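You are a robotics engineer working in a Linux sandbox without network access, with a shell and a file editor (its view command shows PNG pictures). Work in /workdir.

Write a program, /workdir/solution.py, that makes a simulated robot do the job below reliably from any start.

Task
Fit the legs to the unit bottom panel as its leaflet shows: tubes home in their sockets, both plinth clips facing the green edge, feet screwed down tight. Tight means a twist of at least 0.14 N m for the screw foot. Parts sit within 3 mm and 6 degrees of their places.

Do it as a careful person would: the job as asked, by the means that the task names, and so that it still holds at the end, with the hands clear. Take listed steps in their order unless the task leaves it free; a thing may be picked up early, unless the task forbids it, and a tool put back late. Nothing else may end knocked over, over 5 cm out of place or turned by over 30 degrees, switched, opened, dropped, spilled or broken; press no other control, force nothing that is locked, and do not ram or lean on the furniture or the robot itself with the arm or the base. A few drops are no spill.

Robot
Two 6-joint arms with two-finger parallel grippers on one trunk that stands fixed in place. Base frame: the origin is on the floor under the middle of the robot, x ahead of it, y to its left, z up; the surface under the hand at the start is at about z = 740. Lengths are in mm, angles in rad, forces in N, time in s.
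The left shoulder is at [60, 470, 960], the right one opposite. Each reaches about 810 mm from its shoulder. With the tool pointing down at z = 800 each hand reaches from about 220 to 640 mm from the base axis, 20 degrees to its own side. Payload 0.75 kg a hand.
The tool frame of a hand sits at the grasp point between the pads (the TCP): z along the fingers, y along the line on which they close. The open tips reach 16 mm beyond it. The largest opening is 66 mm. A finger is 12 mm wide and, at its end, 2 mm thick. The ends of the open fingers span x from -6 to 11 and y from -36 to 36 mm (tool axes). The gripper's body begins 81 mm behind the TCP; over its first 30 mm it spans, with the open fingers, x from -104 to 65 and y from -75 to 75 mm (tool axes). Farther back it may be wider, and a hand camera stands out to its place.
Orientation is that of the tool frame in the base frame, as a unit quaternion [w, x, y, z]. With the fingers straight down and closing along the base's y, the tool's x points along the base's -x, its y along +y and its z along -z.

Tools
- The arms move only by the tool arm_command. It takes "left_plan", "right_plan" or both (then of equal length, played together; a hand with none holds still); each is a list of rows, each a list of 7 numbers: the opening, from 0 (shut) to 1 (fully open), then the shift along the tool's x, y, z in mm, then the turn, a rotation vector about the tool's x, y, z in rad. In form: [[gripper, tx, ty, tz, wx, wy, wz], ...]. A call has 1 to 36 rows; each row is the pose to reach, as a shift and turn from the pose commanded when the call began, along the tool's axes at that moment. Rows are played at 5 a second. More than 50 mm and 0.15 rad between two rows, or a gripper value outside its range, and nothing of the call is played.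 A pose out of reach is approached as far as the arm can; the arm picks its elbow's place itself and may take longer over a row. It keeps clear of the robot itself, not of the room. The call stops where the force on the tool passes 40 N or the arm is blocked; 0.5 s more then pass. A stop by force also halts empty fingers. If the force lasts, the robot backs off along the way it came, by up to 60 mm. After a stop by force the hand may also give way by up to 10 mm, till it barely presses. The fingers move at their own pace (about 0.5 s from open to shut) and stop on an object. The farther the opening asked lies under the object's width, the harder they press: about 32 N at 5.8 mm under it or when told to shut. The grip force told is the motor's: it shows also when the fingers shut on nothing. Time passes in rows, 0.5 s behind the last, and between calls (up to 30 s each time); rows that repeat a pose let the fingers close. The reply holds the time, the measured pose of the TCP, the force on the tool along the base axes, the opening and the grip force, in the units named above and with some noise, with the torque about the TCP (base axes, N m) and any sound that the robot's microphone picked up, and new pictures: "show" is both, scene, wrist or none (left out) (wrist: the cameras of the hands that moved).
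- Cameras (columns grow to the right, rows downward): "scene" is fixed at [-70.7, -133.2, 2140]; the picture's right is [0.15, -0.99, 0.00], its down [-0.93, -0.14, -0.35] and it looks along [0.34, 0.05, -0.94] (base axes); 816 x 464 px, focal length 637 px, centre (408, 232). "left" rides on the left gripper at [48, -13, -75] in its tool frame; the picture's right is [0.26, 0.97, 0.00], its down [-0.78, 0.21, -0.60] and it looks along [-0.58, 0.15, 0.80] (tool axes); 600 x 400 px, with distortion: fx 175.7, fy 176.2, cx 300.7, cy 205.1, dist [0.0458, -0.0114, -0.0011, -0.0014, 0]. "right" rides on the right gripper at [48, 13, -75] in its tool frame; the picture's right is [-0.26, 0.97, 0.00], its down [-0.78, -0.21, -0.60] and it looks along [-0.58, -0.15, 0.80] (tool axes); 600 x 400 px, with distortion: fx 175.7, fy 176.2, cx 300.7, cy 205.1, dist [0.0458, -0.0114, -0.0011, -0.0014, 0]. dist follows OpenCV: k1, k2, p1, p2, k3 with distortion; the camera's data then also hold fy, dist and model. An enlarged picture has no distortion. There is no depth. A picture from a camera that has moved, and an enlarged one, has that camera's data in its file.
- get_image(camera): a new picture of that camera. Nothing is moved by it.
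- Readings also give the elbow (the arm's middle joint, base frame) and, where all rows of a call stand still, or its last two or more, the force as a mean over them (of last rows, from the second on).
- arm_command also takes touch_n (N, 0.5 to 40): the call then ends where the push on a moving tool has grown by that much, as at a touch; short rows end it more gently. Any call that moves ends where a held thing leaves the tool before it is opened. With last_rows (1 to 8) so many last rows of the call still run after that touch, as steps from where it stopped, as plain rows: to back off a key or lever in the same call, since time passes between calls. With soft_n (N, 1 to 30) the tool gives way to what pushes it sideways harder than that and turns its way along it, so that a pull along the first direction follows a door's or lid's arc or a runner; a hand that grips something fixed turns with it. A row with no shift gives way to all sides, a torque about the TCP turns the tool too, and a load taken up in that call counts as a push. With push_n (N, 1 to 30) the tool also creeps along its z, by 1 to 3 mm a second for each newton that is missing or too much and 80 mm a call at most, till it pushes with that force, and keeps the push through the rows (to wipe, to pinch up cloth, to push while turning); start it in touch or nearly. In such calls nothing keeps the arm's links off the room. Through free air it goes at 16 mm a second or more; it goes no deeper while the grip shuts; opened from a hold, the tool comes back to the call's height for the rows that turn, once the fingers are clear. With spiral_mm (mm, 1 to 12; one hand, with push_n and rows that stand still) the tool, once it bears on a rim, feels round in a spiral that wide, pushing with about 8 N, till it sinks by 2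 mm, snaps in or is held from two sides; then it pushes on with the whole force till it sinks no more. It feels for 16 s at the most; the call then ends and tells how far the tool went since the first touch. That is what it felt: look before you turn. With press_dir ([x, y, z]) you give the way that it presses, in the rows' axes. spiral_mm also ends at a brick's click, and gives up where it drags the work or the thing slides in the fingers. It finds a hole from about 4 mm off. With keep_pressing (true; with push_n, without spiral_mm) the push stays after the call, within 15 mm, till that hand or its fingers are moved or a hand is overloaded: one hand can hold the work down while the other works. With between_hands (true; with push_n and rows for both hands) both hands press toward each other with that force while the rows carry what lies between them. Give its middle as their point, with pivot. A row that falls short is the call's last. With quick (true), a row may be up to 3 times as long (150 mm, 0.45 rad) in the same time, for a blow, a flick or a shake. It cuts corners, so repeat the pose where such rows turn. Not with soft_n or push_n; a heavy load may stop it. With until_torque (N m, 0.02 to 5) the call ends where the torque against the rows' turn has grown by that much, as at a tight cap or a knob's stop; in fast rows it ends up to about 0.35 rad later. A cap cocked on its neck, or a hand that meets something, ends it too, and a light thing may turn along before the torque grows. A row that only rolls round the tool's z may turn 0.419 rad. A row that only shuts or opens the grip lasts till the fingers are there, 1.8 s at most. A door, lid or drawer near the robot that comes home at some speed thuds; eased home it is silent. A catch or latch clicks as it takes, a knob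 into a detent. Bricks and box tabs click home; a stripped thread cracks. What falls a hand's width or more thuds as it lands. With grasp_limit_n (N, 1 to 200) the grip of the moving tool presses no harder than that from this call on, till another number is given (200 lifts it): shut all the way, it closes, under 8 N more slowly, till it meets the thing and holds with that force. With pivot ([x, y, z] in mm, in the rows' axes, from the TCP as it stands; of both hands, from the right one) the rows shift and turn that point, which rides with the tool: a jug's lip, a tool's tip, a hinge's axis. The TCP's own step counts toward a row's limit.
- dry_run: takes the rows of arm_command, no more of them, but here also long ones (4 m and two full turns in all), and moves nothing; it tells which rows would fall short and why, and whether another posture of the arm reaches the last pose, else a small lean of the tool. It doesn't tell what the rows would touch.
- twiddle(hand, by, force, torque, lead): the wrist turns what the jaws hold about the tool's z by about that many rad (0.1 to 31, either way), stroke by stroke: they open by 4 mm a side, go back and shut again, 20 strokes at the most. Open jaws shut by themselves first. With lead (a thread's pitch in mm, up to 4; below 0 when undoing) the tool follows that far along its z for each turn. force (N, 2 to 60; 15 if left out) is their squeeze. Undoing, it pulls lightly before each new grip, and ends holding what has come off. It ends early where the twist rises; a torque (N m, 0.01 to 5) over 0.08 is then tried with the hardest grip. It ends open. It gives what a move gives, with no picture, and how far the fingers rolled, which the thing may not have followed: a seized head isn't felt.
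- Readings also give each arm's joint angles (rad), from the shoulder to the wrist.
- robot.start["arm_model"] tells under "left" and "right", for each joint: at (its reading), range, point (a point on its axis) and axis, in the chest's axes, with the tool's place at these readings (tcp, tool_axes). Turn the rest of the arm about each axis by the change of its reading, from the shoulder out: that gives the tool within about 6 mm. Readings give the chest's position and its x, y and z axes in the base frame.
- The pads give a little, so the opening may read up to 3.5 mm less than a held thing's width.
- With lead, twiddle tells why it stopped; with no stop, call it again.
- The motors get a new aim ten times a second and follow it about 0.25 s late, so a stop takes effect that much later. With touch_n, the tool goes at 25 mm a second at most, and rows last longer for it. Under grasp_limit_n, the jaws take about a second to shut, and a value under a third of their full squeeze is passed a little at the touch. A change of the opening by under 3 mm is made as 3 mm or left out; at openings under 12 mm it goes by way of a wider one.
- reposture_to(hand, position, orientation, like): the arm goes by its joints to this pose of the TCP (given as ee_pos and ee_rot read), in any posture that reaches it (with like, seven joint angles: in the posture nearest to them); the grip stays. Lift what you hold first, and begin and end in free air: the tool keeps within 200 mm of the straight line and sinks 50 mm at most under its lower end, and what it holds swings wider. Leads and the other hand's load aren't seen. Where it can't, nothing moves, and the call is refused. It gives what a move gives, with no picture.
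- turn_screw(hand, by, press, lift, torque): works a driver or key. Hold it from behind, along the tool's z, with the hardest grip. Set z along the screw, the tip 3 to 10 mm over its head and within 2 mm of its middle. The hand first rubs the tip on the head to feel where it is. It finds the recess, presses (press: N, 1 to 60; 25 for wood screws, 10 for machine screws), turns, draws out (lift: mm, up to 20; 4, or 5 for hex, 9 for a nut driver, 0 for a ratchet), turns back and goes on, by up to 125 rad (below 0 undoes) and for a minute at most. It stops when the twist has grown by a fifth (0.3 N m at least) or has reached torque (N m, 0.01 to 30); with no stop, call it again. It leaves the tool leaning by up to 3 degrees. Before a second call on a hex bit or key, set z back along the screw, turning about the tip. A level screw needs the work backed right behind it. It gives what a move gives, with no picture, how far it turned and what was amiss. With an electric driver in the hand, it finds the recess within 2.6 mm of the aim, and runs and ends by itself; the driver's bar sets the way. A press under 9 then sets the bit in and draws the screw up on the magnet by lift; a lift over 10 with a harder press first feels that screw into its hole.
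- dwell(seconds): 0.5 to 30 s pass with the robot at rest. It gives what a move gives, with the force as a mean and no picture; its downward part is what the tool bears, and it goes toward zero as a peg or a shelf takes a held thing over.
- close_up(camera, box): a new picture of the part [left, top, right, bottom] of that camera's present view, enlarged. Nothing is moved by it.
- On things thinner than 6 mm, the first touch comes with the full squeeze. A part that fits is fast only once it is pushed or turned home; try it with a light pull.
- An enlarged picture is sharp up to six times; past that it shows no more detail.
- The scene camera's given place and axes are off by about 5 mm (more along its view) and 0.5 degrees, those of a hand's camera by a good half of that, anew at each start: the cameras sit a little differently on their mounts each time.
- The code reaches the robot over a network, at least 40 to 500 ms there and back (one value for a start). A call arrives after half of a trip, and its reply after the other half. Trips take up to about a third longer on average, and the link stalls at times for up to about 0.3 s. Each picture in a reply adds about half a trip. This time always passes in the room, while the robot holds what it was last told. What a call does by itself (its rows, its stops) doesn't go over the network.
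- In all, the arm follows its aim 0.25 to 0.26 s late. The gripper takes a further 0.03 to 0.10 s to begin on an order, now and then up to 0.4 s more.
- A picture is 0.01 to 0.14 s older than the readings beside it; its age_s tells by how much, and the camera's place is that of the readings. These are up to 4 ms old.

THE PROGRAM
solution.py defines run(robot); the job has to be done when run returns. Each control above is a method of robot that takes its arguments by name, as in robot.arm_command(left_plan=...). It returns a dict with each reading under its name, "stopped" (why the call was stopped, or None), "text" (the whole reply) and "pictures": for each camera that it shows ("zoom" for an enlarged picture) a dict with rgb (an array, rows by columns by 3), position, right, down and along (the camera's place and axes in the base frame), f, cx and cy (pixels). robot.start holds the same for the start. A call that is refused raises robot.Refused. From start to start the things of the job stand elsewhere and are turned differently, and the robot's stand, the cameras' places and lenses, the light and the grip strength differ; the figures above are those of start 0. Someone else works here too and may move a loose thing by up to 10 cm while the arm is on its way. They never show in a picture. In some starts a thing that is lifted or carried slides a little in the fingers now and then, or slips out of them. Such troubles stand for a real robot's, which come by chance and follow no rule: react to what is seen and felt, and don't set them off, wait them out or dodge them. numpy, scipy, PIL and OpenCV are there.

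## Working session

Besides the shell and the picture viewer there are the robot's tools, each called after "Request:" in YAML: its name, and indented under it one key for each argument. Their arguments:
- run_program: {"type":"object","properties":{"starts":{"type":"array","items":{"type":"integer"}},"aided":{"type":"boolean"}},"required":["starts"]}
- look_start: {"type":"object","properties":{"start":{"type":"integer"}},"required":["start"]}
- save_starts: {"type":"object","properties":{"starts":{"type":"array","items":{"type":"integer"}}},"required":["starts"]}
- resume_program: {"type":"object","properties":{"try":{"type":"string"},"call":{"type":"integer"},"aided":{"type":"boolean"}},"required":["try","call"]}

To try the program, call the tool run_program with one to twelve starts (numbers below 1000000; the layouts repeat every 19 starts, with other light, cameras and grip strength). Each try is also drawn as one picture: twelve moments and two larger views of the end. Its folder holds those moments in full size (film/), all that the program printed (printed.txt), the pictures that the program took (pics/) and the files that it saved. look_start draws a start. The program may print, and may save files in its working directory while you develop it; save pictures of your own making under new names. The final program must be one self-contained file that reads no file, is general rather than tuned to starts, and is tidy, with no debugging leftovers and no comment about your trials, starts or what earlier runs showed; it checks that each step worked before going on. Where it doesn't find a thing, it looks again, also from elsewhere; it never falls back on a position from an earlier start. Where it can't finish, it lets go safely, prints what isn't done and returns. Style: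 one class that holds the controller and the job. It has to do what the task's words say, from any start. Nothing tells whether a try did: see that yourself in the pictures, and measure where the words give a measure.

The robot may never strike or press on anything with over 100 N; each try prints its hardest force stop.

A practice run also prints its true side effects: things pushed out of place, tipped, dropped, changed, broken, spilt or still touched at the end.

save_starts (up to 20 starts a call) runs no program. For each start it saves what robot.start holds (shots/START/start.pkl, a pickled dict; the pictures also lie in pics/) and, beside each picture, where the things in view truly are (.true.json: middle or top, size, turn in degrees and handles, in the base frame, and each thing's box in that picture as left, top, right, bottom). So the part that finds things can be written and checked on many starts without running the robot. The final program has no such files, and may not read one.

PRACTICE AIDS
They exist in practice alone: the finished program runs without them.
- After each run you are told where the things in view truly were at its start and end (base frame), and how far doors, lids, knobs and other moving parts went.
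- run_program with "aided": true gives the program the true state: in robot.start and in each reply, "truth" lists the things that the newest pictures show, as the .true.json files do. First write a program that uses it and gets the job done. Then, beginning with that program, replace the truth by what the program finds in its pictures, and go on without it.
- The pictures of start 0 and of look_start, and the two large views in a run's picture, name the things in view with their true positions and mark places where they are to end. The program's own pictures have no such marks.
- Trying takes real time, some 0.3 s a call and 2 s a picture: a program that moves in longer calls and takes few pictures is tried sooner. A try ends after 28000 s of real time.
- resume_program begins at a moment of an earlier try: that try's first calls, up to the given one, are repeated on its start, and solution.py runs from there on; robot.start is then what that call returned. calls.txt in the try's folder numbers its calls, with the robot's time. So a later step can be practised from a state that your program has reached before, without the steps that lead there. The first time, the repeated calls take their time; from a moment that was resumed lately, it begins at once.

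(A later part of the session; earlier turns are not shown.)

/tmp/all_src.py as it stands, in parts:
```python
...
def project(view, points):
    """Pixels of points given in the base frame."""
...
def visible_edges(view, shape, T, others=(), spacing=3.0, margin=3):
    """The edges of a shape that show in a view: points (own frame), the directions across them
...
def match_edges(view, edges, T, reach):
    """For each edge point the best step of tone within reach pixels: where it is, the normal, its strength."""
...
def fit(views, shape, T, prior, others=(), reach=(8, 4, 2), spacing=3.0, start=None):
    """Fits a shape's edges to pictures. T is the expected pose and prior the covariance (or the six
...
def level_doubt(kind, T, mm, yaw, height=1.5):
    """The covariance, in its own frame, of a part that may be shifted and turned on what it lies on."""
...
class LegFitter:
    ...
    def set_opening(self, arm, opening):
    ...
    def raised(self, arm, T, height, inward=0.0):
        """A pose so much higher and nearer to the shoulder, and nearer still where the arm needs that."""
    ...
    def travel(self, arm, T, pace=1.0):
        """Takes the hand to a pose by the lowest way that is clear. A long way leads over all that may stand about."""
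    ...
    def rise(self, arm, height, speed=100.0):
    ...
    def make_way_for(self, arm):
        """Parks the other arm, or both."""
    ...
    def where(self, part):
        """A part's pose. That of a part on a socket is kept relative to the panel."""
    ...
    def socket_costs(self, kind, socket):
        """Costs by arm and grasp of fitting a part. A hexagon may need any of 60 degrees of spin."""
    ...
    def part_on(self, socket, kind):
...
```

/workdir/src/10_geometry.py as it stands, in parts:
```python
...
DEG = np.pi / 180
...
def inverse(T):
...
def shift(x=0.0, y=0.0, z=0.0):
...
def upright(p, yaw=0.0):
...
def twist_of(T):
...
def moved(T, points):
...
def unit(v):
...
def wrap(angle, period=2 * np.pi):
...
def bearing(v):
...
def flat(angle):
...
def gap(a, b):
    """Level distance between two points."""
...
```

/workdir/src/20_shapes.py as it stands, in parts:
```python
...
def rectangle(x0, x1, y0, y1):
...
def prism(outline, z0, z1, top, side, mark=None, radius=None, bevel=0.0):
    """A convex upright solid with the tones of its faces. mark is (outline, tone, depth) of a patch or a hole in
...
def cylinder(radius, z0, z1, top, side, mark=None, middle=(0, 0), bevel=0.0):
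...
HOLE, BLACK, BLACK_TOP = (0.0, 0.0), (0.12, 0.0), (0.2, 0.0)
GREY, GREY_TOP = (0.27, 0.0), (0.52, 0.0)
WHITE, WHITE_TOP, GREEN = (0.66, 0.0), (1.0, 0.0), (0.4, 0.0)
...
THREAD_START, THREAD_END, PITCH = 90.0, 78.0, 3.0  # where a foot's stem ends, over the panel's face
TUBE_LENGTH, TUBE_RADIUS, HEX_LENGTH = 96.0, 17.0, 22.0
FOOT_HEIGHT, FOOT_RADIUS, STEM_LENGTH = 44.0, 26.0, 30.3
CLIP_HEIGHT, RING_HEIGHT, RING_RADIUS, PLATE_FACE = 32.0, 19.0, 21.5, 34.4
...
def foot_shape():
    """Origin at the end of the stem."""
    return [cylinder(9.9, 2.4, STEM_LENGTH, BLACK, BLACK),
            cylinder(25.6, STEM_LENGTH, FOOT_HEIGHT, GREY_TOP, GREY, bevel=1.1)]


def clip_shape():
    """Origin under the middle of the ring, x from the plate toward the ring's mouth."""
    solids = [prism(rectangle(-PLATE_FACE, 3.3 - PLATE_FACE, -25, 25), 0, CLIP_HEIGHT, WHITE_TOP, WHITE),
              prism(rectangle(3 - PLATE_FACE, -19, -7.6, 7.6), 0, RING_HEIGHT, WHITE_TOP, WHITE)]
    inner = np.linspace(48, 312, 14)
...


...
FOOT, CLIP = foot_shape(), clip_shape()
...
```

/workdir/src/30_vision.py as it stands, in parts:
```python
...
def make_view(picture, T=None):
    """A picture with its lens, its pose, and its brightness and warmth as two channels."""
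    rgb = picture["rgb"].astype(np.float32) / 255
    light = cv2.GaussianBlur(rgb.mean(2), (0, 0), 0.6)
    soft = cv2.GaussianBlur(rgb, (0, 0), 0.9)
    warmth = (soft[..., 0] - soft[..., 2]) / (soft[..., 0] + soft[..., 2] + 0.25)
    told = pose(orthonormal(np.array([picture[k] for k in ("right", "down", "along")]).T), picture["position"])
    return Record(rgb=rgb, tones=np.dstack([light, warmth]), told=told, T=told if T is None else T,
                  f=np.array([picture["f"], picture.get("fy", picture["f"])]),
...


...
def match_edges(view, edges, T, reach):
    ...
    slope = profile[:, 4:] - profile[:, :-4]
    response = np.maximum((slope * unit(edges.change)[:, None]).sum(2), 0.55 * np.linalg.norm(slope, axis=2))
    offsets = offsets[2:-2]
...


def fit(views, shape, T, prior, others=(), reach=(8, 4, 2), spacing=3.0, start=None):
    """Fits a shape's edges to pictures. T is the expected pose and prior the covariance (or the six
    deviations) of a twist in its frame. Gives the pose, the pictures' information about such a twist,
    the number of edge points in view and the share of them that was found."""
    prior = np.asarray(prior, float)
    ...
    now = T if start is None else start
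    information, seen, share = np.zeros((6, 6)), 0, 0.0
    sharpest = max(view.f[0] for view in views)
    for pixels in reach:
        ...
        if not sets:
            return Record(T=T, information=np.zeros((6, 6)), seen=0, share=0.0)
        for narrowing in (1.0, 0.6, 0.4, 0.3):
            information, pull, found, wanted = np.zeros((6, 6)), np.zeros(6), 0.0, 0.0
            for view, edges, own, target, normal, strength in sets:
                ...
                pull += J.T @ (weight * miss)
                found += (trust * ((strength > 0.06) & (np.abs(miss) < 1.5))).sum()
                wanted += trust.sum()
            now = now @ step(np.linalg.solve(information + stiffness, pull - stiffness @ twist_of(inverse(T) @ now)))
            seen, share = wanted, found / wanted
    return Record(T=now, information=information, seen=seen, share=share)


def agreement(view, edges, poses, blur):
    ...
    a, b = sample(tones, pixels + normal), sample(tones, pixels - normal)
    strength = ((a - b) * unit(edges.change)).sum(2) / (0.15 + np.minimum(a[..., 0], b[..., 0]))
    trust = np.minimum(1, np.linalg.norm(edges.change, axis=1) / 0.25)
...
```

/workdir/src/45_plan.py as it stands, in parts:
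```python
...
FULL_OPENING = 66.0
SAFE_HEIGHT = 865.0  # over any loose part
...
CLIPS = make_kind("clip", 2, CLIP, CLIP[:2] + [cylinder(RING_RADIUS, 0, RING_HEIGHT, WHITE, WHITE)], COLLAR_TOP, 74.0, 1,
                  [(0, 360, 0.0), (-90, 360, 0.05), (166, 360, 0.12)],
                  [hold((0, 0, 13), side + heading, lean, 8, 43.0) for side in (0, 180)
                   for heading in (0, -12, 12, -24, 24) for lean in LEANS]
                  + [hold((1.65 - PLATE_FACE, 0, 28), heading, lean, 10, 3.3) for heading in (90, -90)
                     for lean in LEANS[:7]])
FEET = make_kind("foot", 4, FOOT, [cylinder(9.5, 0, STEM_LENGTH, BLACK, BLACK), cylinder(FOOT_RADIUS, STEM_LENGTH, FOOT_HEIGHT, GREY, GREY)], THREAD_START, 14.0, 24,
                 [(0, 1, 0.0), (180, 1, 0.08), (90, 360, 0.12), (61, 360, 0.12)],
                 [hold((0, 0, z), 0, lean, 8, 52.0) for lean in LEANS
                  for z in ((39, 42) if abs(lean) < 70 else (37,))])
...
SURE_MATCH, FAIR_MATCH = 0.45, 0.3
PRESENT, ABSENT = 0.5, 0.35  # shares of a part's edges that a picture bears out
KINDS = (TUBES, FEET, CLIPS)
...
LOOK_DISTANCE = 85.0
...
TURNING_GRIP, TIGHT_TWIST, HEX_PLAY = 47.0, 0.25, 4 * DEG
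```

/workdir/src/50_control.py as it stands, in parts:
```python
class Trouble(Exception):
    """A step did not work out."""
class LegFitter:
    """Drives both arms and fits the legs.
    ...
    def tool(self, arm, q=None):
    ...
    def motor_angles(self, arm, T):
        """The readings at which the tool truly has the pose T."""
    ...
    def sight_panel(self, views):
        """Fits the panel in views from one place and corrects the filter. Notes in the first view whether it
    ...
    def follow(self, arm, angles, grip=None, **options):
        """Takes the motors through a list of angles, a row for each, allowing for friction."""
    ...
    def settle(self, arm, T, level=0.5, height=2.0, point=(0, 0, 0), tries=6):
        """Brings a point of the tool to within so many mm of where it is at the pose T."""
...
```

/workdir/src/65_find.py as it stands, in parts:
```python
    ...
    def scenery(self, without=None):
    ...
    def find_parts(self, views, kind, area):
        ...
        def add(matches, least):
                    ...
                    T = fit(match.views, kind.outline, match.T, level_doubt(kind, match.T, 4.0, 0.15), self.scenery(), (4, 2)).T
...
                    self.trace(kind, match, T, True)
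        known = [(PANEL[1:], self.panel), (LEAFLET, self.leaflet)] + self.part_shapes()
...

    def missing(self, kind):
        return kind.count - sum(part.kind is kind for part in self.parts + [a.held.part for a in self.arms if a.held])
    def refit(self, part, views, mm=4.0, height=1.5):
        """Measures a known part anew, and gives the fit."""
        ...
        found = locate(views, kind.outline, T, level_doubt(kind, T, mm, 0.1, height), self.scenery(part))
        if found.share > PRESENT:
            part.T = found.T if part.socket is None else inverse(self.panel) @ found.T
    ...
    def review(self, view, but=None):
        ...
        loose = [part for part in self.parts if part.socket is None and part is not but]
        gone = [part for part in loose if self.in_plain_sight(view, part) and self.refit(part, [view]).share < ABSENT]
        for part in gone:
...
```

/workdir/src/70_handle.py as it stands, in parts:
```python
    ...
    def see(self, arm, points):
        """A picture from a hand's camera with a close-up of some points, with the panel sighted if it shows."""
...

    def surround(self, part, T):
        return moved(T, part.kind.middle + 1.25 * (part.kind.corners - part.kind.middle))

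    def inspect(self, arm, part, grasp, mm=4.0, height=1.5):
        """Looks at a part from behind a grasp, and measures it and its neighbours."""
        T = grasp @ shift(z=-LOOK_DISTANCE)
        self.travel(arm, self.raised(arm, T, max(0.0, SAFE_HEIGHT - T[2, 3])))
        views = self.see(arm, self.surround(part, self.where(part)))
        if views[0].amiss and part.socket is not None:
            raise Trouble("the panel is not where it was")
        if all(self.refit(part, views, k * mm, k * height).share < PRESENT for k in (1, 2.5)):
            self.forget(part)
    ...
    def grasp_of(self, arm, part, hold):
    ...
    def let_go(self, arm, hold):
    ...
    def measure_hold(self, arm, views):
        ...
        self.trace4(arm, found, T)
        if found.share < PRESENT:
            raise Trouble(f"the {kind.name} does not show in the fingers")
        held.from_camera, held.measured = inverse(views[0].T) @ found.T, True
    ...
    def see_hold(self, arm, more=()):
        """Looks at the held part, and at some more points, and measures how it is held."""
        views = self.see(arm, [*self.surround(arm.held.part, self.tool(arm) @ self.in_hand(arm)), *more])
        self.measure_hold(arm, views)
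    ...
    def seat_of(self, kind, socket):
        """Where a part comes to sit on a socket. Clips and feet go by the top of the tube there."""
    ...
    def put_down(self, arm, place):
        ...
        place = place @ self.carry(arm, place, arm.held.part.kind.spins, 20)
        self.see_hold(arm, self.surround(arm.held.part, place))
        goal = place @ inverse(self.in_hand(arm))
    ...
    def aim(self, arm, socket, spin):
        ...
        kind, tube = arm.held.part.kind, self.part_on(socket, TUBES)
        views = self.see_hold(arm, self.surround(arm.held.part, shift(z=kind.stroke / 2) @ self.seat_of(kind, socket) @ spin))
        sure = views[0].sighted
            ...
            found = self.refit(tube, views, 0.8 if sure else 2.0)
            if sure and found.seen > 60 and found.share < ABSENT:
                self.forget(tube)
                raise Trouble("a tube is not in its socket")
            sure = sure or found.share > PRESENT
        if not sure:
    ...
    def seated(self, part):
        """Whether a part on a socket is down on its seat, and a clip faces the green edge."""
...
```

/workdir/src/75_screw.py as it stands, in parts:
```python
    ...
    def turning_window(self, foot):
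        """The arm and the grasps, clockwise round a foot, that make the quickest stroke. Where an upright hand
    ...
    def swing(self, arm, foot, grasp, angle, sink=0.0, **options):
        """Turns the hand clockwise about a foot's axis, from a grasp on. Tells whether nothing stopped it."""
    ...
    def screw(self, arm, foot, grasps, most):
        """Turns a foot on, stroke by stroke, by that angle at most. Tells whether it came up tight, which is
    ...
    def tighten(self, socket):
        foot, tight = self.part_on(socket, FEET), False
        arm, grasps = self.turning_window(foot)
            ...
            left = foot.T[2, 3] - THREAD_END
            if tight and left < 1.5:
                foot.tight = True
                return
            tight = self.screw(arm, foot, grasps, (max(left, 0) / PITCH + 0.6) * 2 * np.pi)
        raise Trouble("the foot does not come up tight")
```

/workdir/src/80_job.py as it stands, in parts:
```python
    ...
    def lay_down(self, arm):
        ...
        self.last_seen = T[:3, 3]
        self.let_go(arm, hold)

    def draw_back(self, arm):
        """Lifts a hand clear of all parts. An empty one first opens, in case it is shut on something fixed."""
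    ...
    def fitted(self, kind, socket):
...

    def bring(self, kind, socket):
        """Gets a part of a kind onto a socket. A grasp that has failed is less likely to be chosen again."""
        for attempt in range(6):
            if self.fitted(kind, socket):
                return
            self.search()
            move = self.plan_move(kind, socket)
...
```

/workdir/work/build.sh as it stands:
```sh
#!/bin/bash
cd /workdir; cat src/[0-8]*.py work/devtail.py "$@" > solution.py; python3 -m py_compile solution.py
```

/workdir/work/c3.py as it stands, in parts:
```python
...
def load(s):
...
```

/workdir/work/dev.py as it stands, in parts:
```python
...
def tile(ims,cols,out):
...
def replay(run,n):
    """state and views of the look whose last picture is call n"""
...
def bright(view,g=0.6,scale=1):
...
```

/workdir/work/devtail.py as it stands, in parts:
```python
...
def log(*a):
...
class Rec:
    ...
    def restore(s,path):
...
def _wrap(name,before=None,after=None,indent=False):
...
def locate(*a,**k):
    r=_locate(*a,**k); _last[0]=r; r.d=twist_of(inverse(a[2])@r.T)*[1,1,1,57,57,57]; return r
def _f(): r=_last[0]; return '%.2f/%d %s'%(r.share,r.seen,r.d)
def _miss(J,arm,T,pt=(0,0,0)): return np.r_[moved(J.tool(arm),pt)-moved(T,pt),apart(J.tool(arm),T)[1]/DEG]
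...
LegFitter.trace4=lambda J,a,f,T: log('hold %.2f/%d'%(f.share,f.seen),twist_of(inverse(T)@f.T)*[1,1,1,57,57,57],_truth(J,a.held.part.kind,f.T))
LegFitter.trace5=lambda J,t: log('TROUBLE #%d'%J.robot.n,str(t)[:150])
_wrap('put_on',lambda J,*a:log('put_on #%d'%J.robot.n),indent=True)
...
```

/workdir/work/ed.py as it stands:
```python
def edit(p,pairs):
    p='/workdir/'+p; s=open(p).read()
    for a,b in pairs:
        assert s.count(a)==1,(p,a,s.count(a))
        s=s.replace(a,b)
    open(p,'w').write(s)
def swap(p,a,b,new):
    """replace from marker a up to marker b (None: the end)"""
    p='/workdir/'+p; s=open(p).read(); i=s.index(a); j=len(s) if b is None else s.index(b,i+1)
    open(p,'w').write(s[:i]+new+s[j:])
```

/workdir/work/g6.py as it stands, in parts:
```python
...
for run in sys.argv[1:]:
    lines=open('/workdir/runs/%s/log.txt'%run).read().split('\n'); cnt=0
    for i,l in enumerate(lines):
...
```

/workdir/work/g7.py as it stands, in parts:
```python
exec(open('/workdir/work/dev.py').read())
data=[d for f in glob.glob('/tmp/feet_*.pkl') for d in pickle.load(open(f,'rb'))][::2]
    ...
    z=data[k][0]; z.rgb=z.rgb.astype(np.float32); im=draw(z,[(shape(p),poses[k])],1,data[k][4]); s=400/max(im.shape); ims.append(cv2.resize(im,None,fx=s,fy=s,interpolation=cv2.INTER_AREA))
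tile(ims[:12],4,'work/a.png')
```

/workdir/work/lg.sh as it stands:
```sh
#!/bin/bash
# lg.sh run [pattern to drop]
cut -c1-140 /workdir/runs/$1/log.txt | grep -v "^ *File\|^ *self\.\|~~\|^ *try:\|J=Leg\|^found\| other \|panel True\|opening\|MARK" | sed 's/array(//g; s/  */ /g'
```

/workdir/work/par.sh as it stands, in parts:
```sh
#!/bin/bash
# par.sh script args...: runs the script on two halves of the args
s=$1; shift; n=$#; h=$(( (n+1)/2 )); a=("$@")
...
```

```bash
cd /workdir; for r in 018_start1 018_start7; do echo == $r; work/lg.sh $r | grep "TROUBLE\|plan\|window\|lower\|SEARCH\|ends\|END\|seated" | cut -c1-110 | head -64; done
```

```text
== 018_start1
 plan ('left', 'lean 105 w 34', 'cost 37.7', [604.4, 463.3, 756.2]), '->', None, [310.6, 144. , 784. ]))
 ends [0.89, 0.74]
 plan ('left', 'lean 50 w 34', 'cost 13.8', [310.5, 143. , 783.2]), '->', 3, None)
 ends [0.98, 0.9]
 #54 lower True tube [ 0. -1.3 -0. 0.7] F [-0.7 2.1 5.2]
 seated tube True [ 0.6 -3.4 0.1] yaw -60.0
 plan ('left', 'lean 20 w 34', 'cost 4.1', [517.6, 530. , 795.7]), '->', 1, None)
 #76 lower True tube [-0. -0.6 -0.1 0.2] F [ 1.3 -0.4 1.6]
 seated tube True [ 0.1 -1. -1.5] yaw 0.0
 plan ('left', 'lean 20 w 34', 'cost 4.7', [300.5, 419.6, 797. ]), '->', 2, None)
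 #97 lower True tube [ 0.2 -1.3 0.3 0.6] F [-0.9 2. 4.2]
 seated tube True [-0.1 -1.6 -0.6] yaw -0.0
 plan ('left', 'lean 20 w 34', 'cost 5.3', [244.8, 384.6, 797.5]), '->', 0, None)
 #118 lower True tube [-0.3 -0.3 -0. 0.5] F [0.8 0.4 3.7]
 seated tube True [-1. -0.8 -0.6] yaw 60.0
 plan ('left', 'lean 0 w 43', 'cost 8.3', [347.4, 543.1, 764.2]), '->', 1, None)
 #140 lower True clip [-0.7 -0.1 -0.5 0.5] F [ 2. -1.8 4.5]
 seated clip True [-1.1 -0.3 -0.1] yaw -0.2
 plan ('left', 'lean 0 w 43', 'cost 9.6', [424.8, 515.6, 764.6]), '->', 0, None)
 #163 lower True clip [-1.3 -0.3 0.3 0.5] F [ 2.1 -0.7 4.1]
 seated clip True [-2.3 0.9 1.7] yaw 0.0
 plan ('left', 'lean 10 w 52', 'cost 2.1', [256.6, -76.3, 772. ]), '->', 2, None)
 #183 lower True foot [ 0.6 -1.3 1.8 0.5] F [0. 0.5 5.9]
 seated foot True [-0.8 0.9 3. ] yaw 0.0
 window left lean 0 340
TROUBLE #306 the foot does not come up tight
 window left lean 0 340
TROUBLE #379 the foot does not come up tight
 window left lean 0 340
TROUBLE #457 the foot does not come up tight
 window left lean 0 340
TROUBLE #530 the foot does not come up tight
 window left lean 0 340
TROUBLE #607 the foot does not come up tight
 window left lean 0 340
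TROUBLE #680 the foot does not come up tight
 window left lean 0 340
TROUBLE #752 the foot does not come up tight
 window left lean 0 340
TROUBLE #825 the foot does not come up tight
 window left lean 0 340
TROUBLE #908 the foot does not come up tight
END calls 910 pics 171 t 1194.2 cpu 90
== 018_start7
 plan ('left', 'lean -59 w 34', 'cost 35.3', [716.1, 369.3, 756.5]), '->', None, [408.1, 37.1, 815. ]))
 ends [0.72, 0.92]
 plan ('left', 'lean 105 w 34', 'cost 41.2', [719.5, 368.3, 755.1]), '->', None, [408.1, 36.5, 784. ]))
 ends [0.94, 0.73]
 plan ('right', 'lean 40 w 34', 'cost 17.1', [413.3, 31.3, 780.5]), '->', 3, None)
 ends [0.94, 0.84]
 #65 lower True tube [0.8 0.1 0.2 0.3] F [0.9 0.7 2.4]
 seated tube True [ 1.9 1.8 -0.3] yaw 60.0
 plan ('left', 'lean 119 w 34', 'cost 41.3', [717.1, 314.9, 756.9]), '->', None, [408.3, 36.3, 784. ]))
 ends [0.92, 0.78]
 plan ('right', 'lean 50 w 34', 'cost 13.4', [406.4, 33.3, 781.9]), '->', 1, None)
 ends [0.97, 0.85]
 #108 lower True tube [ 0.8 -0.2 0.3 0.3] F [-0.3 1.4 2.6]
 seated tube True [ 2.1 -0.4 -0.2] yaw 60.0
 plan ('left', 'lean 20 w 34', 'cost 4.9', [565.8, 258.3, 796. ]), '->', 2, None)
 #132 lower True tube [ 0.8 -0.2 0.3 0.5] F [ 1.3 -0.2 2.5]
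 seated tube True [ 0.7 -0.1 -0.6] yaw -0.0
 plan ('left', 'lean 20 w 34', 'cost 4.1', [547.9, 435.5, 795.3]), '->', 0, None)
 #155 lower True tube [ 0.3 -0.3 0.4 0.2] F [ 1.7 -0.5 2. ]
 seated tube True [ 0.7 -0.4 -0.9] yaw 0.0
 plan ('left', 'lean 0 w 3', 'cost 29.1', [357.7, 277.2, 765.2]), '->', None, [408.3, 36.3, 783. ]))
 plan ('right', 'lean 20 w 43', 'cost 12.6', [408.5, 36.2, 783.4]), '->', 1, None)
 #195 lower True clip [-0.2 -0.9 -0.3 0.5] F [-1.1 0.4 2.8]
 seated clip True [-0.6 -0.9 3. ] yaw 0.7
 plan ('left', 'lean 0 w 43', 'cost 8.0', [375.1, 440.8, 765.1]), '->', 0, None)
 #216 lower True clip [ 0.5 -2.3 1.6 0.5] F [-1.9 2.5 5.8]
 seated clip True [-0.4 -0.2 0.3] yaw 1.7
 plan ('right', 'lean -10 w 52', 'cost 21.8', [ 394. , -321.4, 772. ]), '->', None, [407.6, 0.5, 789. ]))
 plan ('left', 'lean 20 w 52', 'cost 3.9', [411. , 1.3, 791.4]), '->', 2, None)
 #255 lower True foot [-0.1 -0.9 1.3 0.7] F [-0.5 0.1 4.7]
 seated foot True [-0.6 0.4 2.4] yaw -90.0
 window left lean 25 130
TROUBLE #320 a foot is not where it was
 SEARCH [0, 1, 0]
 plan ('right', 'lean -10 w 52', 'cost 22.2', [ 545.3, -331.7, 773.2]), '->', None, [406.8, 1.6, 789. ]))
 SEARCH [0, 1, 0]
 plan ('left', 'lean 20 w 52', 'cost 3.8', [406.7, 5.4, 794.1]), '->', 2, None)
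TROUBLE #418 a tube is not in its socket
 SEARCH [1, 1, 0]
 plan None
TROUBLE #463 no tube is within reach
 SEARCH [0, 1, 0]
 plan None
TROUBLE #499 no tube is within reach
 SEARCH [0, 1, 0]
 plan None
TROUBLE #535 no tube is within reach
 SEARCH [0, 1, 0]
 plan None
TROUBLE #571 no tube is within reach
 SEARCH [0, 1, 0]
 plan None
TROUBLE #607 no tube is within reach
 SEARCH [0, 1, 0]
 plan None
TROUBLE #643 no tube is within reach
 SEARCH [0, 1, 0]
 plan None
TROUBLE #679 no tube is within reach
END calls 680 pics 274 t 1684.3 cpu 661
```

```bash
cd /workdir && awk '/TIGHTEN/{f=1} f' runs/018_start1/log.txt | grep -v "opening\|MARK\|settle\|STOPPED" | cut -c1-130 | head -28; echo; awk '/TIGHTEN/{f=1} f' runs/018_start7/log.txt | grep -v "opening\|MARK\|settle\|STOPPED\|stroke 125" | cut -c1-130 | head -16
```

```text
TIGHTEN 2
 window left lean 0 340
 #190 panel True 0.91/440 [ 0.3 -0.   0.   0.  -0.1  0. ]
 refit foot 0.79/305 [ 0.  -0.5  0.5  0.   0.2  0. ] err[-1.9  0.5  3.5] tilt 0/0
 #198 stroke 335 True F [ 2.1  0.  -0.4] M [-11.  -7.   9.] t 315.2
 #208 stroke 335 True F [-5.3  2.7  0.8] M [-17. -18.   8.] t 328.6
 #217 stroke 335 True F [-3.4  2.1 -0.4] M [-10.  -3.  10.] t 342.1
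 #225 stroke 335 True F [ 1.   0.3 -0.3] M [-3.  9.  8.] t 353.8
 #233 stroke 122 False F [-1.1 -0.5  0.4] M [ 2. 17. -6.] t 364.8
 #237 stroke 14 False F [-1.   0.1  3.1] M [-14.   8. -19.] t 369.7
 #242 panel True 0.89/781 [ 0.6  1.4 -0.5  0.2 -0.1 -0.2]
 refit foot 0.75/288 [ 1.1 -0.6  1.   0.1 -0.  -0. ] err[-0.5 -0.3  4.2] tilt 0/0
 #247 stroke 30 False F [-0.4  0.7  1.2] M [ -4.  11. -29.] t 380.3
 #252 stroke 18 False F [ 3.  -1.6  0.9] M [ -1.   4. -26.] t 385.5
 #257 panel True 0.91/730 [-0.1  0.4 -0.2  0.1 -0.1  0.1]
 refit foot 0.75/295 [ 0.1  0.1 -0.  -0.  -0.1 -0. ] err[-0.5 -0.2  3.7] tilt 0/0
 #262 stroke 21 False F [ 2.8 -1.6  1.6] M [  3.  15. -26.] t 395.9
 #267 stroke 21 False F [0.1 1.2 1.8] M [-17.  14. -26.] t 401.8
 #272 panel True 0.91/734 [ 0.1  0.6 -0.4  0.2 -0.1 -0. ]
 refit foot 0.75/295 [ 0.2  0.1  0.5  0.2  0.1 -0. ] err[-0.2 -0.2  3.9] tilt 0/0
 #277 stroke 32 False F [ 2.4 -0.7  2.6] M [  6.   8. -13.] t 412.7
 #283 stroke 39 False F [-0.3 -0.4  1.2] M [ -4.  -7. -17.] t 418.7
 #288 stroke 35 False F [ 0.6 -1.   1. ] M [  4.   8. -28.] t 424.5
 #292 stroke 17 False F [ 1.6 -1.1  1.2] M [  7.  14. -29.] t 428.7
 #297 panel True 0.90/741 [-0.1  0.3 -0.6  0.2 -0.  -0.1]
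 refit foot 0.78/296 [-0.2  0.1  0.7 -0.2  0.2  0. ] err[-0.2 -0.1  3.6] tilt 0/0
 #300 stroke 23 False F [ 0.7 -1.1  1.3] M [ -6.  10. -28.] t 437.4
 #304 stroke 19 False F [ 3.1 -1.7  2.4] M [ -1.  21. -25.] t 441.6

TIGHTEN 2
 window left lean 25 130
 #262 panel True 0.93/506 [ 0.1  0.1 -0.1 -0.   0.1  0. ]
 refit foot 0.74/297 [-0.4 -0.5 -0.2 -0.1  0.1  0. ] err[-3.   1.   2.2] tilt 0/0
 #310 stroke 72 False F [ 2.5 -1.3  3. ] M [ 3. 17. -7.] t 529.2
 #315 stroke 2 False F [-7.9  6.4 -2. ] M [-19. -13.  -6.] t 536.3
 #320 panel True 0.89/245 [-0.3  0.1  0.1 -0.1  0.1 -0.2]
 refit foot 0.44/289 [1.6 0.1 0.1 0.2 0.3 0. ] err[-2.6  0.7  2.1] tilt 0/0
 refit foot 0.44/289 [1.6 0.1 0.1 0.2 0.3 0. ] err[-2.6  0.7  2.1] tilt 0/0
TROUBLE #320 a foot is not where it was
RECOVER
 #322 panel True 0.89/311 [ 0.2 -0.6  0.3 -0.  -0.   0.3]
BRING foot 2
 SEARCH [0, 1, 0]
  #324 panel True 0.85/262 [-0.   0.8 -0.2  0.1  0.1  0.1]
  #326 panel True 0.88/169 [-0.1  0.2  0.2 -0.  -0.  -0. ]
```

```bash
cd /workdir && cat > work/v7.py <<'E'
# v7.py run:n ...  close-up of a look with the nearest part fitted (left: plain, right: overlay)
exec(open('/workdir/work/dev.py').read())
ims=[]
for a in sys.argv[1:]:
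    run,n=a.split(':'); J,arm,views=replay(run,int(n)); J.sight_panel(views); z=views[-1]
    p=min(J.parts,key=lambda p:np.linalg.norm(project(z,moved(J.where(p),p.kind.middle))-z.size/2))
    T=J.where(p); f=locate(views,p.kind.outline,T,level_doubt(p.kind,T,4,.1,1.5),J.scenery(p)); print(a,p.kind.name,round(f.share,2),twist_of(inverse(T)@f.T))
    im=bright(z,.7); e=visible_edges(z,p.kind.outline,f.T,J.scenery(p),1.5); tg,nm,st=match_edges(z,e,f.T,3); px=project(z,moved(f.T,e.points)); miss=((tg-px)*nm).sum(1)
    for (u,v),s,m in zip(px,st,miss): cv2.circle(im,(int(u),int(v)),1,(0,255,0) if s>.06 and abs(m)<1.5 else (255,0,0) if s<=.06 else (0,0,255),-1)
    s=600/max(im.shape); ims.append(cv2.resize(im,None,fx=s,fy=s,interpolation=cv2.INTER_AREA))
tile(ims,3,'work/a.png')
E
python3 work/v7.py 018_start7:262 018_start7:320 018_start1:242
```

```text
018_start7:262 foot 0.74 [-0.4  -0.46 -0.23 -0.    0.    0.  ]
018_start7:320 foot 0.44 [1.57 0.07 0.09 0.   0.   0.  ]
018_start1:242 foot 0.75 [ 1.09 -0.63  0.96  0.   -0.   -0.  ]
```

View /workdir/work/a.png

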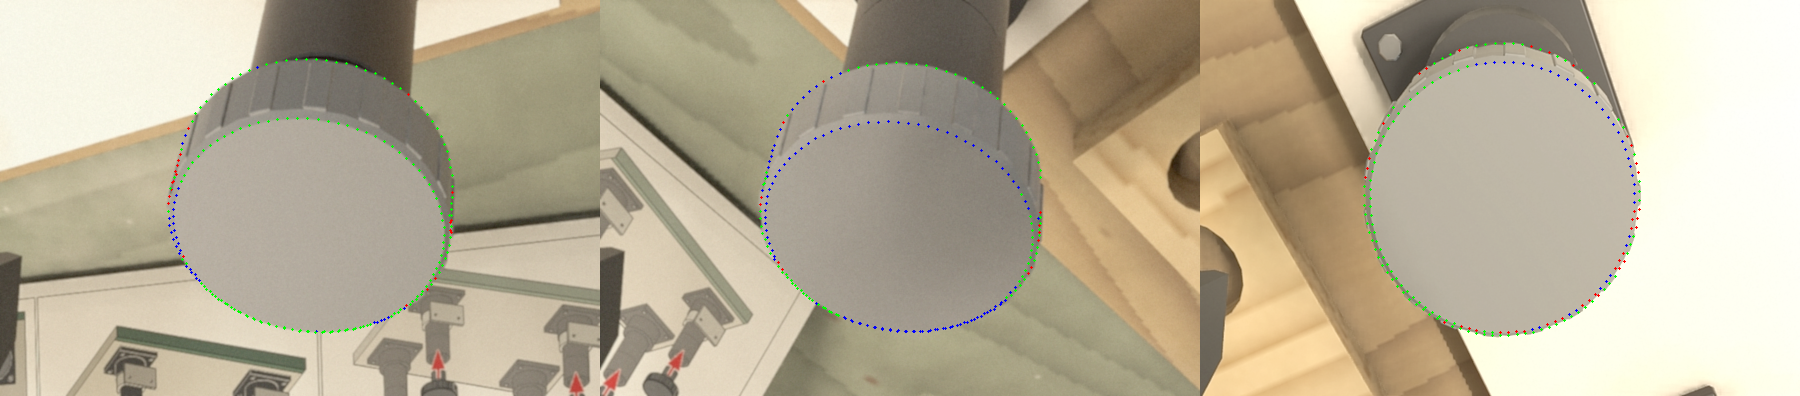

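```bash
cd /workdir && python3 - <<'E'
exec(open('/workdir/work/ed.py').read())
edit('src/30_vision.py',[
('and its brightness and warmth as two channels','and its brightness, warmth and greenness as channels'),
('''    soft = cv2.GaussianBlur(rgb, (0, 0), 0.9)
    warmth = (soft[..., 0] - soft[..., 2]) / (soft[..., 0] + soft[..., 2] + 0.25)
''','''    r, g, b = cv2.split(cv2.GaussianBlur(rgb, (0, 0), 0.9))
    warmth, greenness = (r - b) / (r + b + 0.25), (2 * g - r - b) / (r + b + 0.25)
'''),
('np.dstack([light, warmth]), told','np.dstack([light, warmth, greenness]), told'),
('(slope * unit(edges.change)[:, None]).sum(2)','(slope[..., :2] * unit(edges.change)[:, None]).sum(2)'),
('strength = ((a - b) * unit(edges.change)).sum(2) / (0.15','strength = ((a - b)[..., :2] * unit(edges.change)).sum(2) / (0.15'),
])
E
cat > work/g8.py <<'E'
# gathers close-ups of resting parts of one kind with their true heights
exec(open('/workdir/work/dev.py').read())
import re
data=[]
for run in sys.argv[1:]:
    lines=open('/workdir/runs/%s/log.txt'%run).read().split('\n'); cnt=0
    for i,l in enumerate(lines):
        m=re.match(r' *#(\d+) panel True',l)
        if not m: continue
        n=int(m.group(1)); nxt=lines[i+1].split()
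        if nxt[0]!='refit' or (run=='018_start1' and n>310) or (run=='018_start7' and n>400): continue
        J,arm,views=replay(run,n)
        if arm.held: continue
        J.sight_panel(views); z=views[-1]
        p=min([p for p in J.parts if p.kind.name==nxt[1]],key=lambda p:np.linalg.norm(project(z,moved(J.where(p),p.kind.middle))-z.size/2)); T=J.where(p)
        if T[2,2]<.9: continue
        oth=J.scenery(p); f=locate(views,p.kind.outline,T,level_doubt(p.kind,T,4,.1,2),oth)
        zs=[749,767]+([767+p.kind.seat]+[767+78]*(p.kind is FEET) if p.socket is not None else [])
        zt=min(zs,key=lambda h:abs(h-f.T[2,3])); print(run[4:],n,p.kind.name,p.socket,'%.2f'%f.share,'%.1f'%(f.T[2,3]-zt))
        z.arm=None; z.rgb=None; T=f.T.copy(); T[2,3]=zt
        data.append((z,p.kind.name,T,[o for o in oth if gap(o[1][:3,3],T[:3,3])<200 or len(o[0]) in(1,3,9)],p.socket))
pickle.dump(data,open('/tmp/rest_%s.pkl'%sys.argv[1],'wb'))
E
work/par.sh work/g8.py 016_start0 018_start1 018_start7 016_start14 016_start13 > /tmp/o; for k in tube clip foot; do echo $k; grep $k /tmp/o | awk '{printf "%s:%s/%s ", ($4=="None"?"l":"s"),$5,$6} END{print ""}'; done; grep -v "tube\|clip\|foot" /tmp/o | head
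```

```text
tube
l:0.96/0.8 l:0.85/0.1 l:0.91/0.3 s:0.93/-0.5 l:0.89/0.5 s:0.93/-0.3 l:0.88/0.9 s:0.95/0.3 l:0.88/0.7 s:0.92/-0.5 s:0.93/0.0 l:0.91/0.2 s:0.92/-1.6 l:0.89/-0.3 s:0.92/-0.7 l:0.93/-0.7 s:0.96/-0.6 s:0.90/-0.4 s:0.90/-0.2 l:0.90/0.0 s:0.88/-0.6 l:0.93/-0.4 s:0.95/-0.8 l:0.91/-2.0 s:0.98/-0.9 l:0.88/0.1 s:0.91/-0.7 l:0.88/-0.2 s:0.93/0.2 l:0.84/0.2 s:0.95/-0.4 l:0.92/-0.1 l:0.91/-0.4 l:0.91/0.1 s:0.95/0.6 l:0.90/-0.3 s:0.93/0.0 l:0.92/-0.7 l:0.93/0.0 l:0.89/0.3 s:0.94/0.0 l:0.88/-0.2 l:0.93/0.5 l:0.94/0.5 s:0.95/-1.0 
clip
l:0.90/0.6 l:0.78/-0.2 l:0.68/1.0 s:0.90/0.2 l:0.87/1.6 s:0.89/-0.0 s:0.86/-0.1 s:0.89/1.6 l:0.87/1.1 l:0.73/0.4 l:0.70/2.1 s:0.80/2.9 s:0.75/0.3 s:0.84/-0.9 l:0.88/1.5 s:0.86/0.9 s:0.85/0.4 l:0.92/0.9 s:0.90/0.3 
foot
l:0.82/2.4 l:0.86/1.9 l:0.87/2.5 s:0.89/3.0 s:0.81/3.3 s:0.74/2.7 s:0.88/2.3 s:0.83/3.8 s:0.71/5.2 l:0.79/2.9 s:0.69/3.0 s:0.67/2.8 s:0.86/2.8 l:0.93/3.4 l:0.85/1.4 l:0.87/1.2 l:0.82/3.5 l:0.82/4.1 s:0.84/3.2 s:0.83/3.5 s:0.85/2.6 l:0.93/2.1 s:0.83/3.0 s:0.79/3.5 s:0.75/4.3 s:0.75/3.7 s:0.75/3.9 s:0.78/3.6 l:0.95/3.5 l:0.75/2.5 l:0.88/3.1 s:0.65/2.4 s:0.74/2.2 s:0.47/2.2 l:0.95/3.5 l:0.76/2.2 l:0.82/4.8 l:0.79/3.6 l:0.79/3.3 s:0.77/2.5 s:0.70/2.3 s:0.75/3.0 s:0.80/1.8 s:0.85/3.4 s:0.64/3.3 s:0.61/4.0 l:0.53/2.5 s:0.66/3.0 s:0.61/2.0 s:0.50/2.5 l:0.95/5.0 l:0.78/3.2 l:0.80/4.3 s:0.79/3.3 s:0.86/3.3 s:0.62/4.0 l:0.94/6.3 s:0.88/2.9 s:0.79/4.0 s:0.77/3.8 l:0.71/-3.6 l:0.63/0.5 l:0.84/3.9 l:0.85/3.7 l:0.86/4.0 l:0.87/4.0 l:0.85/4.1 l:0.88/4.0 l:0.82/4.5 l:0.84/4.1 l:0.88/4.5 s:0.83/3.6 s:0.83/3.7 s:0.77/2.6 l:0.52/1.5 s:0.71/2.0 s:0.90/3.5 s:0.81/3.4 s:0.74/2.1 s:0.77/2.6 s:0.82/1.6 
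```

```bash
cd /workdir && cat > work/g9.py <<'E'
exec(open('/workdir/work/dev.py').read())
name=sys.argv[1]
data=[d for f in glob.glob('/tmp/rest_*.pkl') for d in pickle.load(open(f,'rb')) if d[1]==name][::2 if name=='foot' else 1]
kind=dict(foot=FEET,clip=CLIPS)[name]
def shape(p):
    if name=='foot': return [cylinder(p['rs'],p['z0'],p['sl'],BLACK,BLACK), cylinder(p['R'],p['sl'],p['H'],GREY_TOP,GREY,bevel=p['bv'])]
    solids = [prism(rectangle(-p['pf'], p['pt'] - p['pf'], -p['pw'], p['pw']), 0, p['ch'], WHITE_TOP, WHITE),
              prism(rectangle(3 - p['pf'], -19, -p['nw'], p['nw']), 0, p['rh'], WHITE_TOP, WHITE)]
    inner = np.linspace(p['ai'], 360-p['ai'], 14)
    outer = np.r_[p['ao'], inner[1:-1], 360-p['ao']]
    for k in range(13):
        piece = [flat(inner[k] * DEG) * p['ri'], flat(outer[k] * DEG) * p['ro'], flat(outer[k + 1] * DEG) * p['ro'], flat(inner[k + 1] * DEG) * p['ri']]
        solids.append(prism(np.array(piece)[:, :2], 0, p['rh'], WHITE_TOP, WHITE))
    return solids
poses=[d[2] for d in data]
def score(p,keep=False):
    sh=shape(p); tot=[]
    for k,(z,_,T,oth,sock) in enumerate(data):
        f=fit([z],sh,T,level_doubt(kind,T,4,.1,.03)*np.diag([1,1,1,.1,.1,1])+0 if 0 else np.array([4,4,.03,.003,.003,.1 if name=='clip' else 1e-4]),oth,(6,3,2) if keep else (3,),2.5,poses[k]); e=visible_edges(z,sh,f.T,oth,1.5)
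        tg,nm,st=match_edges(z,e,f.T,3); miss=((tg-project(z,moved(f.T,e.points)))*nm).sum(1)
        tot.append(np.mean(np.exp(-miss**2/2/1.0**2)*np.clip(st/.1,0,1)))
        if keep: poses[k]=f.T
    return np.mean(tot)
p,dd=(dict(rs=10,z0=2,sl=30,R=26.1,H=44,bv=1.1),dict(R=.2,bv=.3,sl=.4,H=.4,rs=.3,z0=.6)) if name=='foot' else (dict(pf=34.4,pt=3.3,pw=25,ch=32,nw=7.6,rh=19,ai=48,ao=39,ri=17.5,ro=21.5),dict(ro=.3,ri=.3,pw=.3,pf=.3,pt=.3,ch=.5,rh=.5,nw=.3))
score(p,True);best=score(p,True); best=score(p); print(best,flush=True)
for it,g in enumerate((1,.5)):
    for k,d in dd.items():
        for s in (1,-1):
            n=0
            while True:
                q=dict(p); q[k]=round(p[k]+s*d*g,2)
                sc=score(q)
                if sc<=best: break
                p=q; score(p,True); best=score(p); n+=1
            if n: break
    print(p,round(best,3),flush=True)
sh=shape(p); print(np.round([fit([z],sh,T,level_doubt(kind,T,4,.1,2),oth,(6,3,2),2,P).T[2,3]-T[2,3] for (z,_,T,oth,s),P in zip(data,poses)],1))
E
time work/par.sh work/g9.py foot clip
```

```text
0.5052156015051651
{'rs': 10, 'z0': 1.4, 'sl': 30, 'R': 26.1, 'H': 44, 'bv': 1.1} 0.519
{'rs': 10, 'z0': 1.4, 'sl': 30, 'R': 26.1, 'H': 44, 'bv': 1.1} 0.519
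[ 0.6 -0.2  1.1 -0.1  2.5  1.6 -0.4 -2.   0.1 -0.5 -0.6 -0.3  0.5  0.8  0.3  1.1  0.3 -0.   1.5  0.2 -1.  -0.1 -0.7  0.7  0.3  3.1  1.5  0.1  4.1  0.8 -2.3  0.3  0.3  0.5  0.3  0.6  0.1  0.5  1.7
 -1.2 -1.6]
0.6608778890487701
{'pf': 34.4, 'pt': 3.6, 'pw': 25.6, 'ch': 32, 'nw': 7.9, 'rh': 19, 'ai': 48, 'ao': 39, 'ri': 17.5, 'ro': 21.5} 0.7
{'pf': 34.4, 'pt': 3.6, 'pw': 25.6, 'ch': 32, 'nw': 7.75, 'rh': 18.75, 'ai': 48, 'ao': 39, 'ri': 17.5, 'ro': 21.5} 0.7
[ 0.7  0.   1.3  0.4  1.5 -0.4  0.2  0.3  0.7  0.8  0.1 -0.4  0.7 -0.8  1.4  0.4  0.5  1.   0.5]
real	0m20.102s
user	0m33.907s
sys	0m0.538s
```

```bash
cd /workdir && python3 - <<'E'
exec(open('/workdir/work/ed.py').read())
edit('src/20_shapes.py',[('cylinder(9.9, 2.4, STEM','cylinder(10, 2, STEM'),('cylinder(25.6, STEM_LENGTH','cylinder(FOOT_RADIUS, STEM_LENGTH'),
('44.0, 26.0, 30.3','44.0, 26.1, 30.0'),('3.3 - PLATE_FACE, -25, 25)','3.6 - PLATE_FACE, -25.6, 25.6)'),('-7.6, 7.6','-7.8, 7.8')])
edit('src/45_plan.py',[('[cylinder(9.5, 0, STEM_LENGTH, BLACK, BLACK), cylinder(FOOT_RADIUS, STEM_LENGTH, FOOT_HEIGHT, GREY, GREY)]','[cylinder(10, 0, STEM_LENGTH, BLACK, BLACK), FOOT[1]]'),('1.65 - PLATE_FACE, 0, 28), heading, lean, 10, 3.3','1.8 - PLATE_FACE, 0, 28), heading, lean, 10, 3.6')])
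E
cat > work/g10.py <<'E'
exec(open('/workdir/work/dev.py').read())
print([len(k.holds) for k in KINDS])
data=[d for f in glob.glob('/tmp/rest_*.pkl') for d in pickle.load(open(f,'rb'))]
K={k.name:k for k in KINDS}
def stats(z,sh,T,oth):
    e=visible_edges(z,sh,T,oth,2.0)
    if len(e.points)<5: return [0]*4
    tg,nm,st=match_edges(z,e,T,3); miss=np.abs(((tg-project(z,moved(T,e.points)))*nm).sum(1)); tr=np.clip(np.linalg.norm(e.change,axis=1)/.25,.4,1)
    return [(tr*((st>th)&(miss<m))).sum()/tr.sum() for th,m in ((.06,1.5),(.04,1.5),(.025,1.5),(.04,2.5))]
for name in sys.argv[1:]:
    kind=K[name]; P=[];A=[]
    for z,nm,T,oth,sock in data:
        if nm!=name:
            if len(A)>45: continue
            T=shift(*(moved(T,K[nm].middle)-kind.middle))
        f=locate([z],kind.outline,T,level_doubt(kind,T,*((4,.1,1.5) if nm==name else (10,.1,3.5))),oth,3); (P if nm==name else A).append(stats(z,kind.outline,f.T,oth))
    print(name,'present\n',np.percentile(P,[0,2,5,20,50],axis=0).T,'\nabsent\n',np.percentile(A,[100,95,80,50],axis=0).T)
E
work/par.sh work/g10.py foot clip tube
```

```text
[62, 38, 150]
foot present
 [[0.38 0.46 0.51 0.63 0.75]
 [0.43 0.51 0.53 0.67 0.78]
 [0.46 0.54 0.56 0.7  0.81]
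 [0.62 0.66 0.72 0.82 0.92]] 
absent
 [[0.32 0.3  0.25 0.18]
 [0.39 0.35 0.27 0.19]
 [0.48 0.46 0.29 0.23]
 [0.5  0.45 0.35 0.28]]
clip present
 [[0.61 0.63 0.65 0.76 0.84]
 [0.67 0.67 0.68 0.79 0.84]
 [0.74 0.75 0.76 0.81 0.87]
 [0.72 0.76 0.83 0.88 0.93]] 
absent
 [[0.32 0.3  0.23 0.17]
 [0.41 0.34 0.23 0.18]
 [0.46 0.4  0.29 0.21]
 [0.53 0.44 0.3  0.24]]
[62, 38, 150]
tube present
 [[0.69 0.79 0.81 0.86 0.88]
 [0.69 0.79 0.83 0.86 0.89]
 [0.71 0.79 0.83 0.86 0.89]
 [0.92 0.92 0.93 0.94 0.96]] 
absent
 [[0.69 0.32 0.23 0.18]
 [0.69 0.35 0.23 0.19]
 [0.69 0.4  0.26 0.21]
 [1.   0.48 0.32 0.27]]
```

```bash
cd /workdir && python3 - <<'E'
exec(open('/workdir/work/ed.py').read())
edit('src/30_vision.py',[
('''    the number of edge points in view and the share of them that was found."""''','''    the number of edge points in view, the share of them that was found, and that share if faint and
    loosely matching edges count too."""'''),
('''    information, seen, share = np.zeros((6, 6)), 0, 0.0
''',''),
('''            return Record(T=T, information=np.zeros((6, 6)), seen=0, share=0.0)
        for narrowing''','''            return unseen(T)
        for narrowing'''),
('''            information, pull, found, wanted = np.zeros((6, 6)), np.zeros(6), 0.0, 0.0''','''            information, pull, seen, found, hinted = np.zeros((6, 6)), np.zeros(6), 0.0, 0.0, 0.0'''),
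('''                found += (trust * ((strength > 0.06) & (np.abs(miss) < 1.5))).sum()
                wanted += trust.sum()
''','''                seen += trust.sum()
                found += trust @ ((strength > 0.06) & (np.abs(miss) < 1.5))
                hinted += trust @ ((strength > 0.04) & (np.abs(miss) < np.clip(view.f[0] / 300, 1.5, 2.5)))
'''),
('''            seen, share = wanted, found / wanted
    return Record(T=now, information=information, seen=seen, share=share)''','''    return Record(T=now, information=information, seen=seen, share=found / seen, presence=hinted / seen)'''),
('''        return Record(T=T, information=np.zeros((6, 6)), seen=0, share=0.0)
    twists''','''        return unseen(T)
    twists'''),
('def fit(views','''def unseen(T):
    return Record(T=T, information=np.zeros((6, 6)), seen=0, share=0.0, presence=0.0)


def fit(views'''),
])
edit('src/45_plan.py',[('PRESENT, ABSENT = 0.5, 0.35','PRESENT, ABSENT = 0.54, 0.38')])
edit('src/65_find.py',[('found.share > PRESENT','found.presence > PRESENT'),('[view]).share < ABSENT','[view]).presence < ABSENT'),
('''                    self.parts.append(Record(kind=kind, T=T, socket=None, done=False, tight=False, moves=0,
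                                             inspected=False, failures=np.zeros((2, len(kind.holds)))))
''','''                    self.add_part(kind, T)
'''),
('''    def missing(self''','''    def add_part(self, kind, T, socket=None):
        self.parts.append(Record(kind=kind, T=T, socket=socket, done=False, tight=False, moves=0, inspected=False,
                                 failures=np.zeros((2, len(kind.holds)))))
        return self.parts[-1]

    def missing(self'''),
])
edit('src/70_handle.py',[('k * height).share < PRESENT for k in (1, 2.5)):','k * height).presence < (ABSENT if part.done else PRESENT) for k in (1, 2.5)):'),
('        if found.share < PRESENT:\n','        if found.presence < PRESENT:\n'),
('found.seen > 60 and found.share < ABSENT','found.seen > 60 and found.presence < ABSENT'),('sure or found.share > PRESENT','sure or found.presence > PRESENT'),
('''            self.let_go(arm, hold)
            raise Trouble(f"the fingers missed''','''            self.let_go(arm, hold)
            part.inspected = False
            raise Trouble(f"the fingers missed'''),
])
edit('src/75_screw.py',[('''        foot, tight = self.part_on(socket, FEET), False''','''        """Screws a foot down. It counts as tight when the twist has stopped it and it is seen at the thread's end."""
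        foot, times_tight = self.part_on(socket, FEET), 0'''),
('if tight and left < 1.5:','if times_tight and left < 0.5 + 1.5 * times_tight:'),
('''            tight = self.screw(arm, foot, grasps, (max(left, 0) / PITCH + 0.6) * 2 * np.pi)''','''            tight = self.screw(arm, foot, grasps, (max(left, 0) / PITCH + 0.9) * 2 * np.pi)
            times_tight = times_tight + 1 if tight else 0''')])
edit('src/80_job.py',[('''    def bring(self''','''    def look_on(self, kind, socket):
        """Looks whether a missing part sits on a socket, as one does that slips out of the fingers there."""
        costs = self.socket_costs(kind, socket)
        arm, grasp = np.unravel_index(costs.argmin(), costs.shape)
        arm, seat = self.arms[arm], self.seat_of(kind, socket) @ shift(z=-5 * (kind is FEET))
        self.make_way_for(arm)
        T = self.grasp_of(arm, Record(kind=kind, T=seat, socket=None), kind.holds[grasp])
        views = self.look_from(arm, T, self.surround(kind, seat))
        if views[0].amiss:
            raise Trouble("the panel is not where it was")
        part = self.add_part(kind, inverse(self.panel) @ seat, socket)
        if self.refit(part, views, 1.5, 5.0).presence > PRESENT + 0.06:
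            part.done = self.seated(part)
        else:
            self.parts.pop()

    def bring(self'''),
('''            if self.fitted(kind, socket):
                return
''','''            if self.missing(kind) and self.part_on(socket, kind) is None:
                self.look_on(kind, socket)
            if self.fitted(kind, socket):
                return
''')])
edit('src/70_handle.py',[('''    def surround(self, part, T):
        return moved(T, part.kind.middle + 1.25 * (part.kind.corners - part.kind.middle))
''','''    def surround(self, kind, T):
        return moved(T, kind.middle + 1.25 * (kind.corners - kind.middle))

    def look_from(self, arm, grasp, points):
        T = grasp @ shift(z=-LOOK_DISTANCE)
        self.travel(arm, self.raised(arm, T, max(0.0, SAFE_HEIGHT - T[2, 3])))
        return self.see(arm, points)
'''),
('''        T = grasp @ shift(z=-LOOK_DISTANCE)
        self.travel(arm, self.raised(arm, T, max(0.0, SAFE_HEIGHT - T[2, 3])))
        views = self.see(arm, self.surround(part, self.where(part)))
''','''        views = self.look_from(arm, grasp, self.surround(part.kind, self.where(part)))
'''),
('self.surround(arm.held.part, self.tool','self.surround(arm.held.part.kind, self.tool'),
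('self.surround(arm.held.part, place)','self.surround(arm.held.part.kind, place)'),
('self.surround(arm.held.part, shift','self.surround(kind, shift'),
('''            part.inspected = False
''',''),
])
edit('work/devtail.py',[("return '%.2f/%d %s'%(r.share,r.seen,r.d)","return '%.2f %.2f/%d %s'%(r.share,r.presence,r.seen,r.d)"),
("LegFitter.trace5=lambda J,t: log('TROUBLE #%d'%J.robot.n,str(t)[:150])","""_T=[0,4]
def _t5(J,t):
    log('TROUBLE #%d'%J.robot.n,str(t)[:150]); _T[0]+=1
    if _T[0]>_T[1]: raise RuntimeError('too many troubles')
LegFitter.trace5=_t5
_wrap('look_on',lambda J,k,s:log('LOOK_ON',k.name,s),indent=True)""")])
E
work/build.sh; grep -n "MARK\|TIGHTEN" runs/018_start7/log.txt | sed -n 8,14p; grep "MARK" runs/018_start1/log.txt | sed -n 7,10p
```

```text
147: MARK 159 t=253
162: MARK 177 t=276
183: MARK 199 t=308
203: MARK 220 t=340
220: MARK 238 t=365
238:MARK 259 t=393
239:TIGHTEN 2
 MARK 144 t=235
 MARK 167 t=267
MARK 187 t=293
MARK 310 t=451
```

```bash
cd /workdir && cat > work/x2.py <<'E'

def experiment(rb):
    J,_=rb.restore(MARK)
    J.tighten(2); foot=J.part_on(2,FEET); arm,grasps=J.turning_window(foot)
    for lim in (0.14,0.2,0.26,0.32,0.4):
        g=grasps[len(grasps)*2//3]
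        J.set_opening(arm,FULL_OPENING); T=J.panel@shift(*foot.T[:3,3])@g
        J.travel(arm,T,0.5); J.settle(arm,T,1.5,1.5,tries=2); J.set_opening(arm,TURNING_GRIP); b=bearing(J.tool(arm)[:3,1])
        J.swing(arm,foot,g,-3*DEG); m0=arm.torque.copy()
        ok=True
        for k in range(1):
            axis=J.panel@shift(*foot.T[:3,3])
            ok=J.follow(arm,[J.motor_angles(arm,axis@upright([0,0,0],a*DEG)@g) for a in np.arange(4,45,2)],until_torque=lim)
        log('X undo',lim,'free' if ok else 'stopped','%.1f'%(wrap(bearing(J.tool(arm)[:3,1])-b)/DEG),m0*100,arm.torque*100,arm.force)
        if ok: break
        J.set_opening(arm,FULL_OPENING); J.rise(arm,40)
    J.set_opening(arm,FULL_OPENING); J.rise(arm,40)
MARK='/workdir/runs/018_start7/mark_259.pkl'
E
work/build.sh work/x2.py
```

```text
(no output)
```

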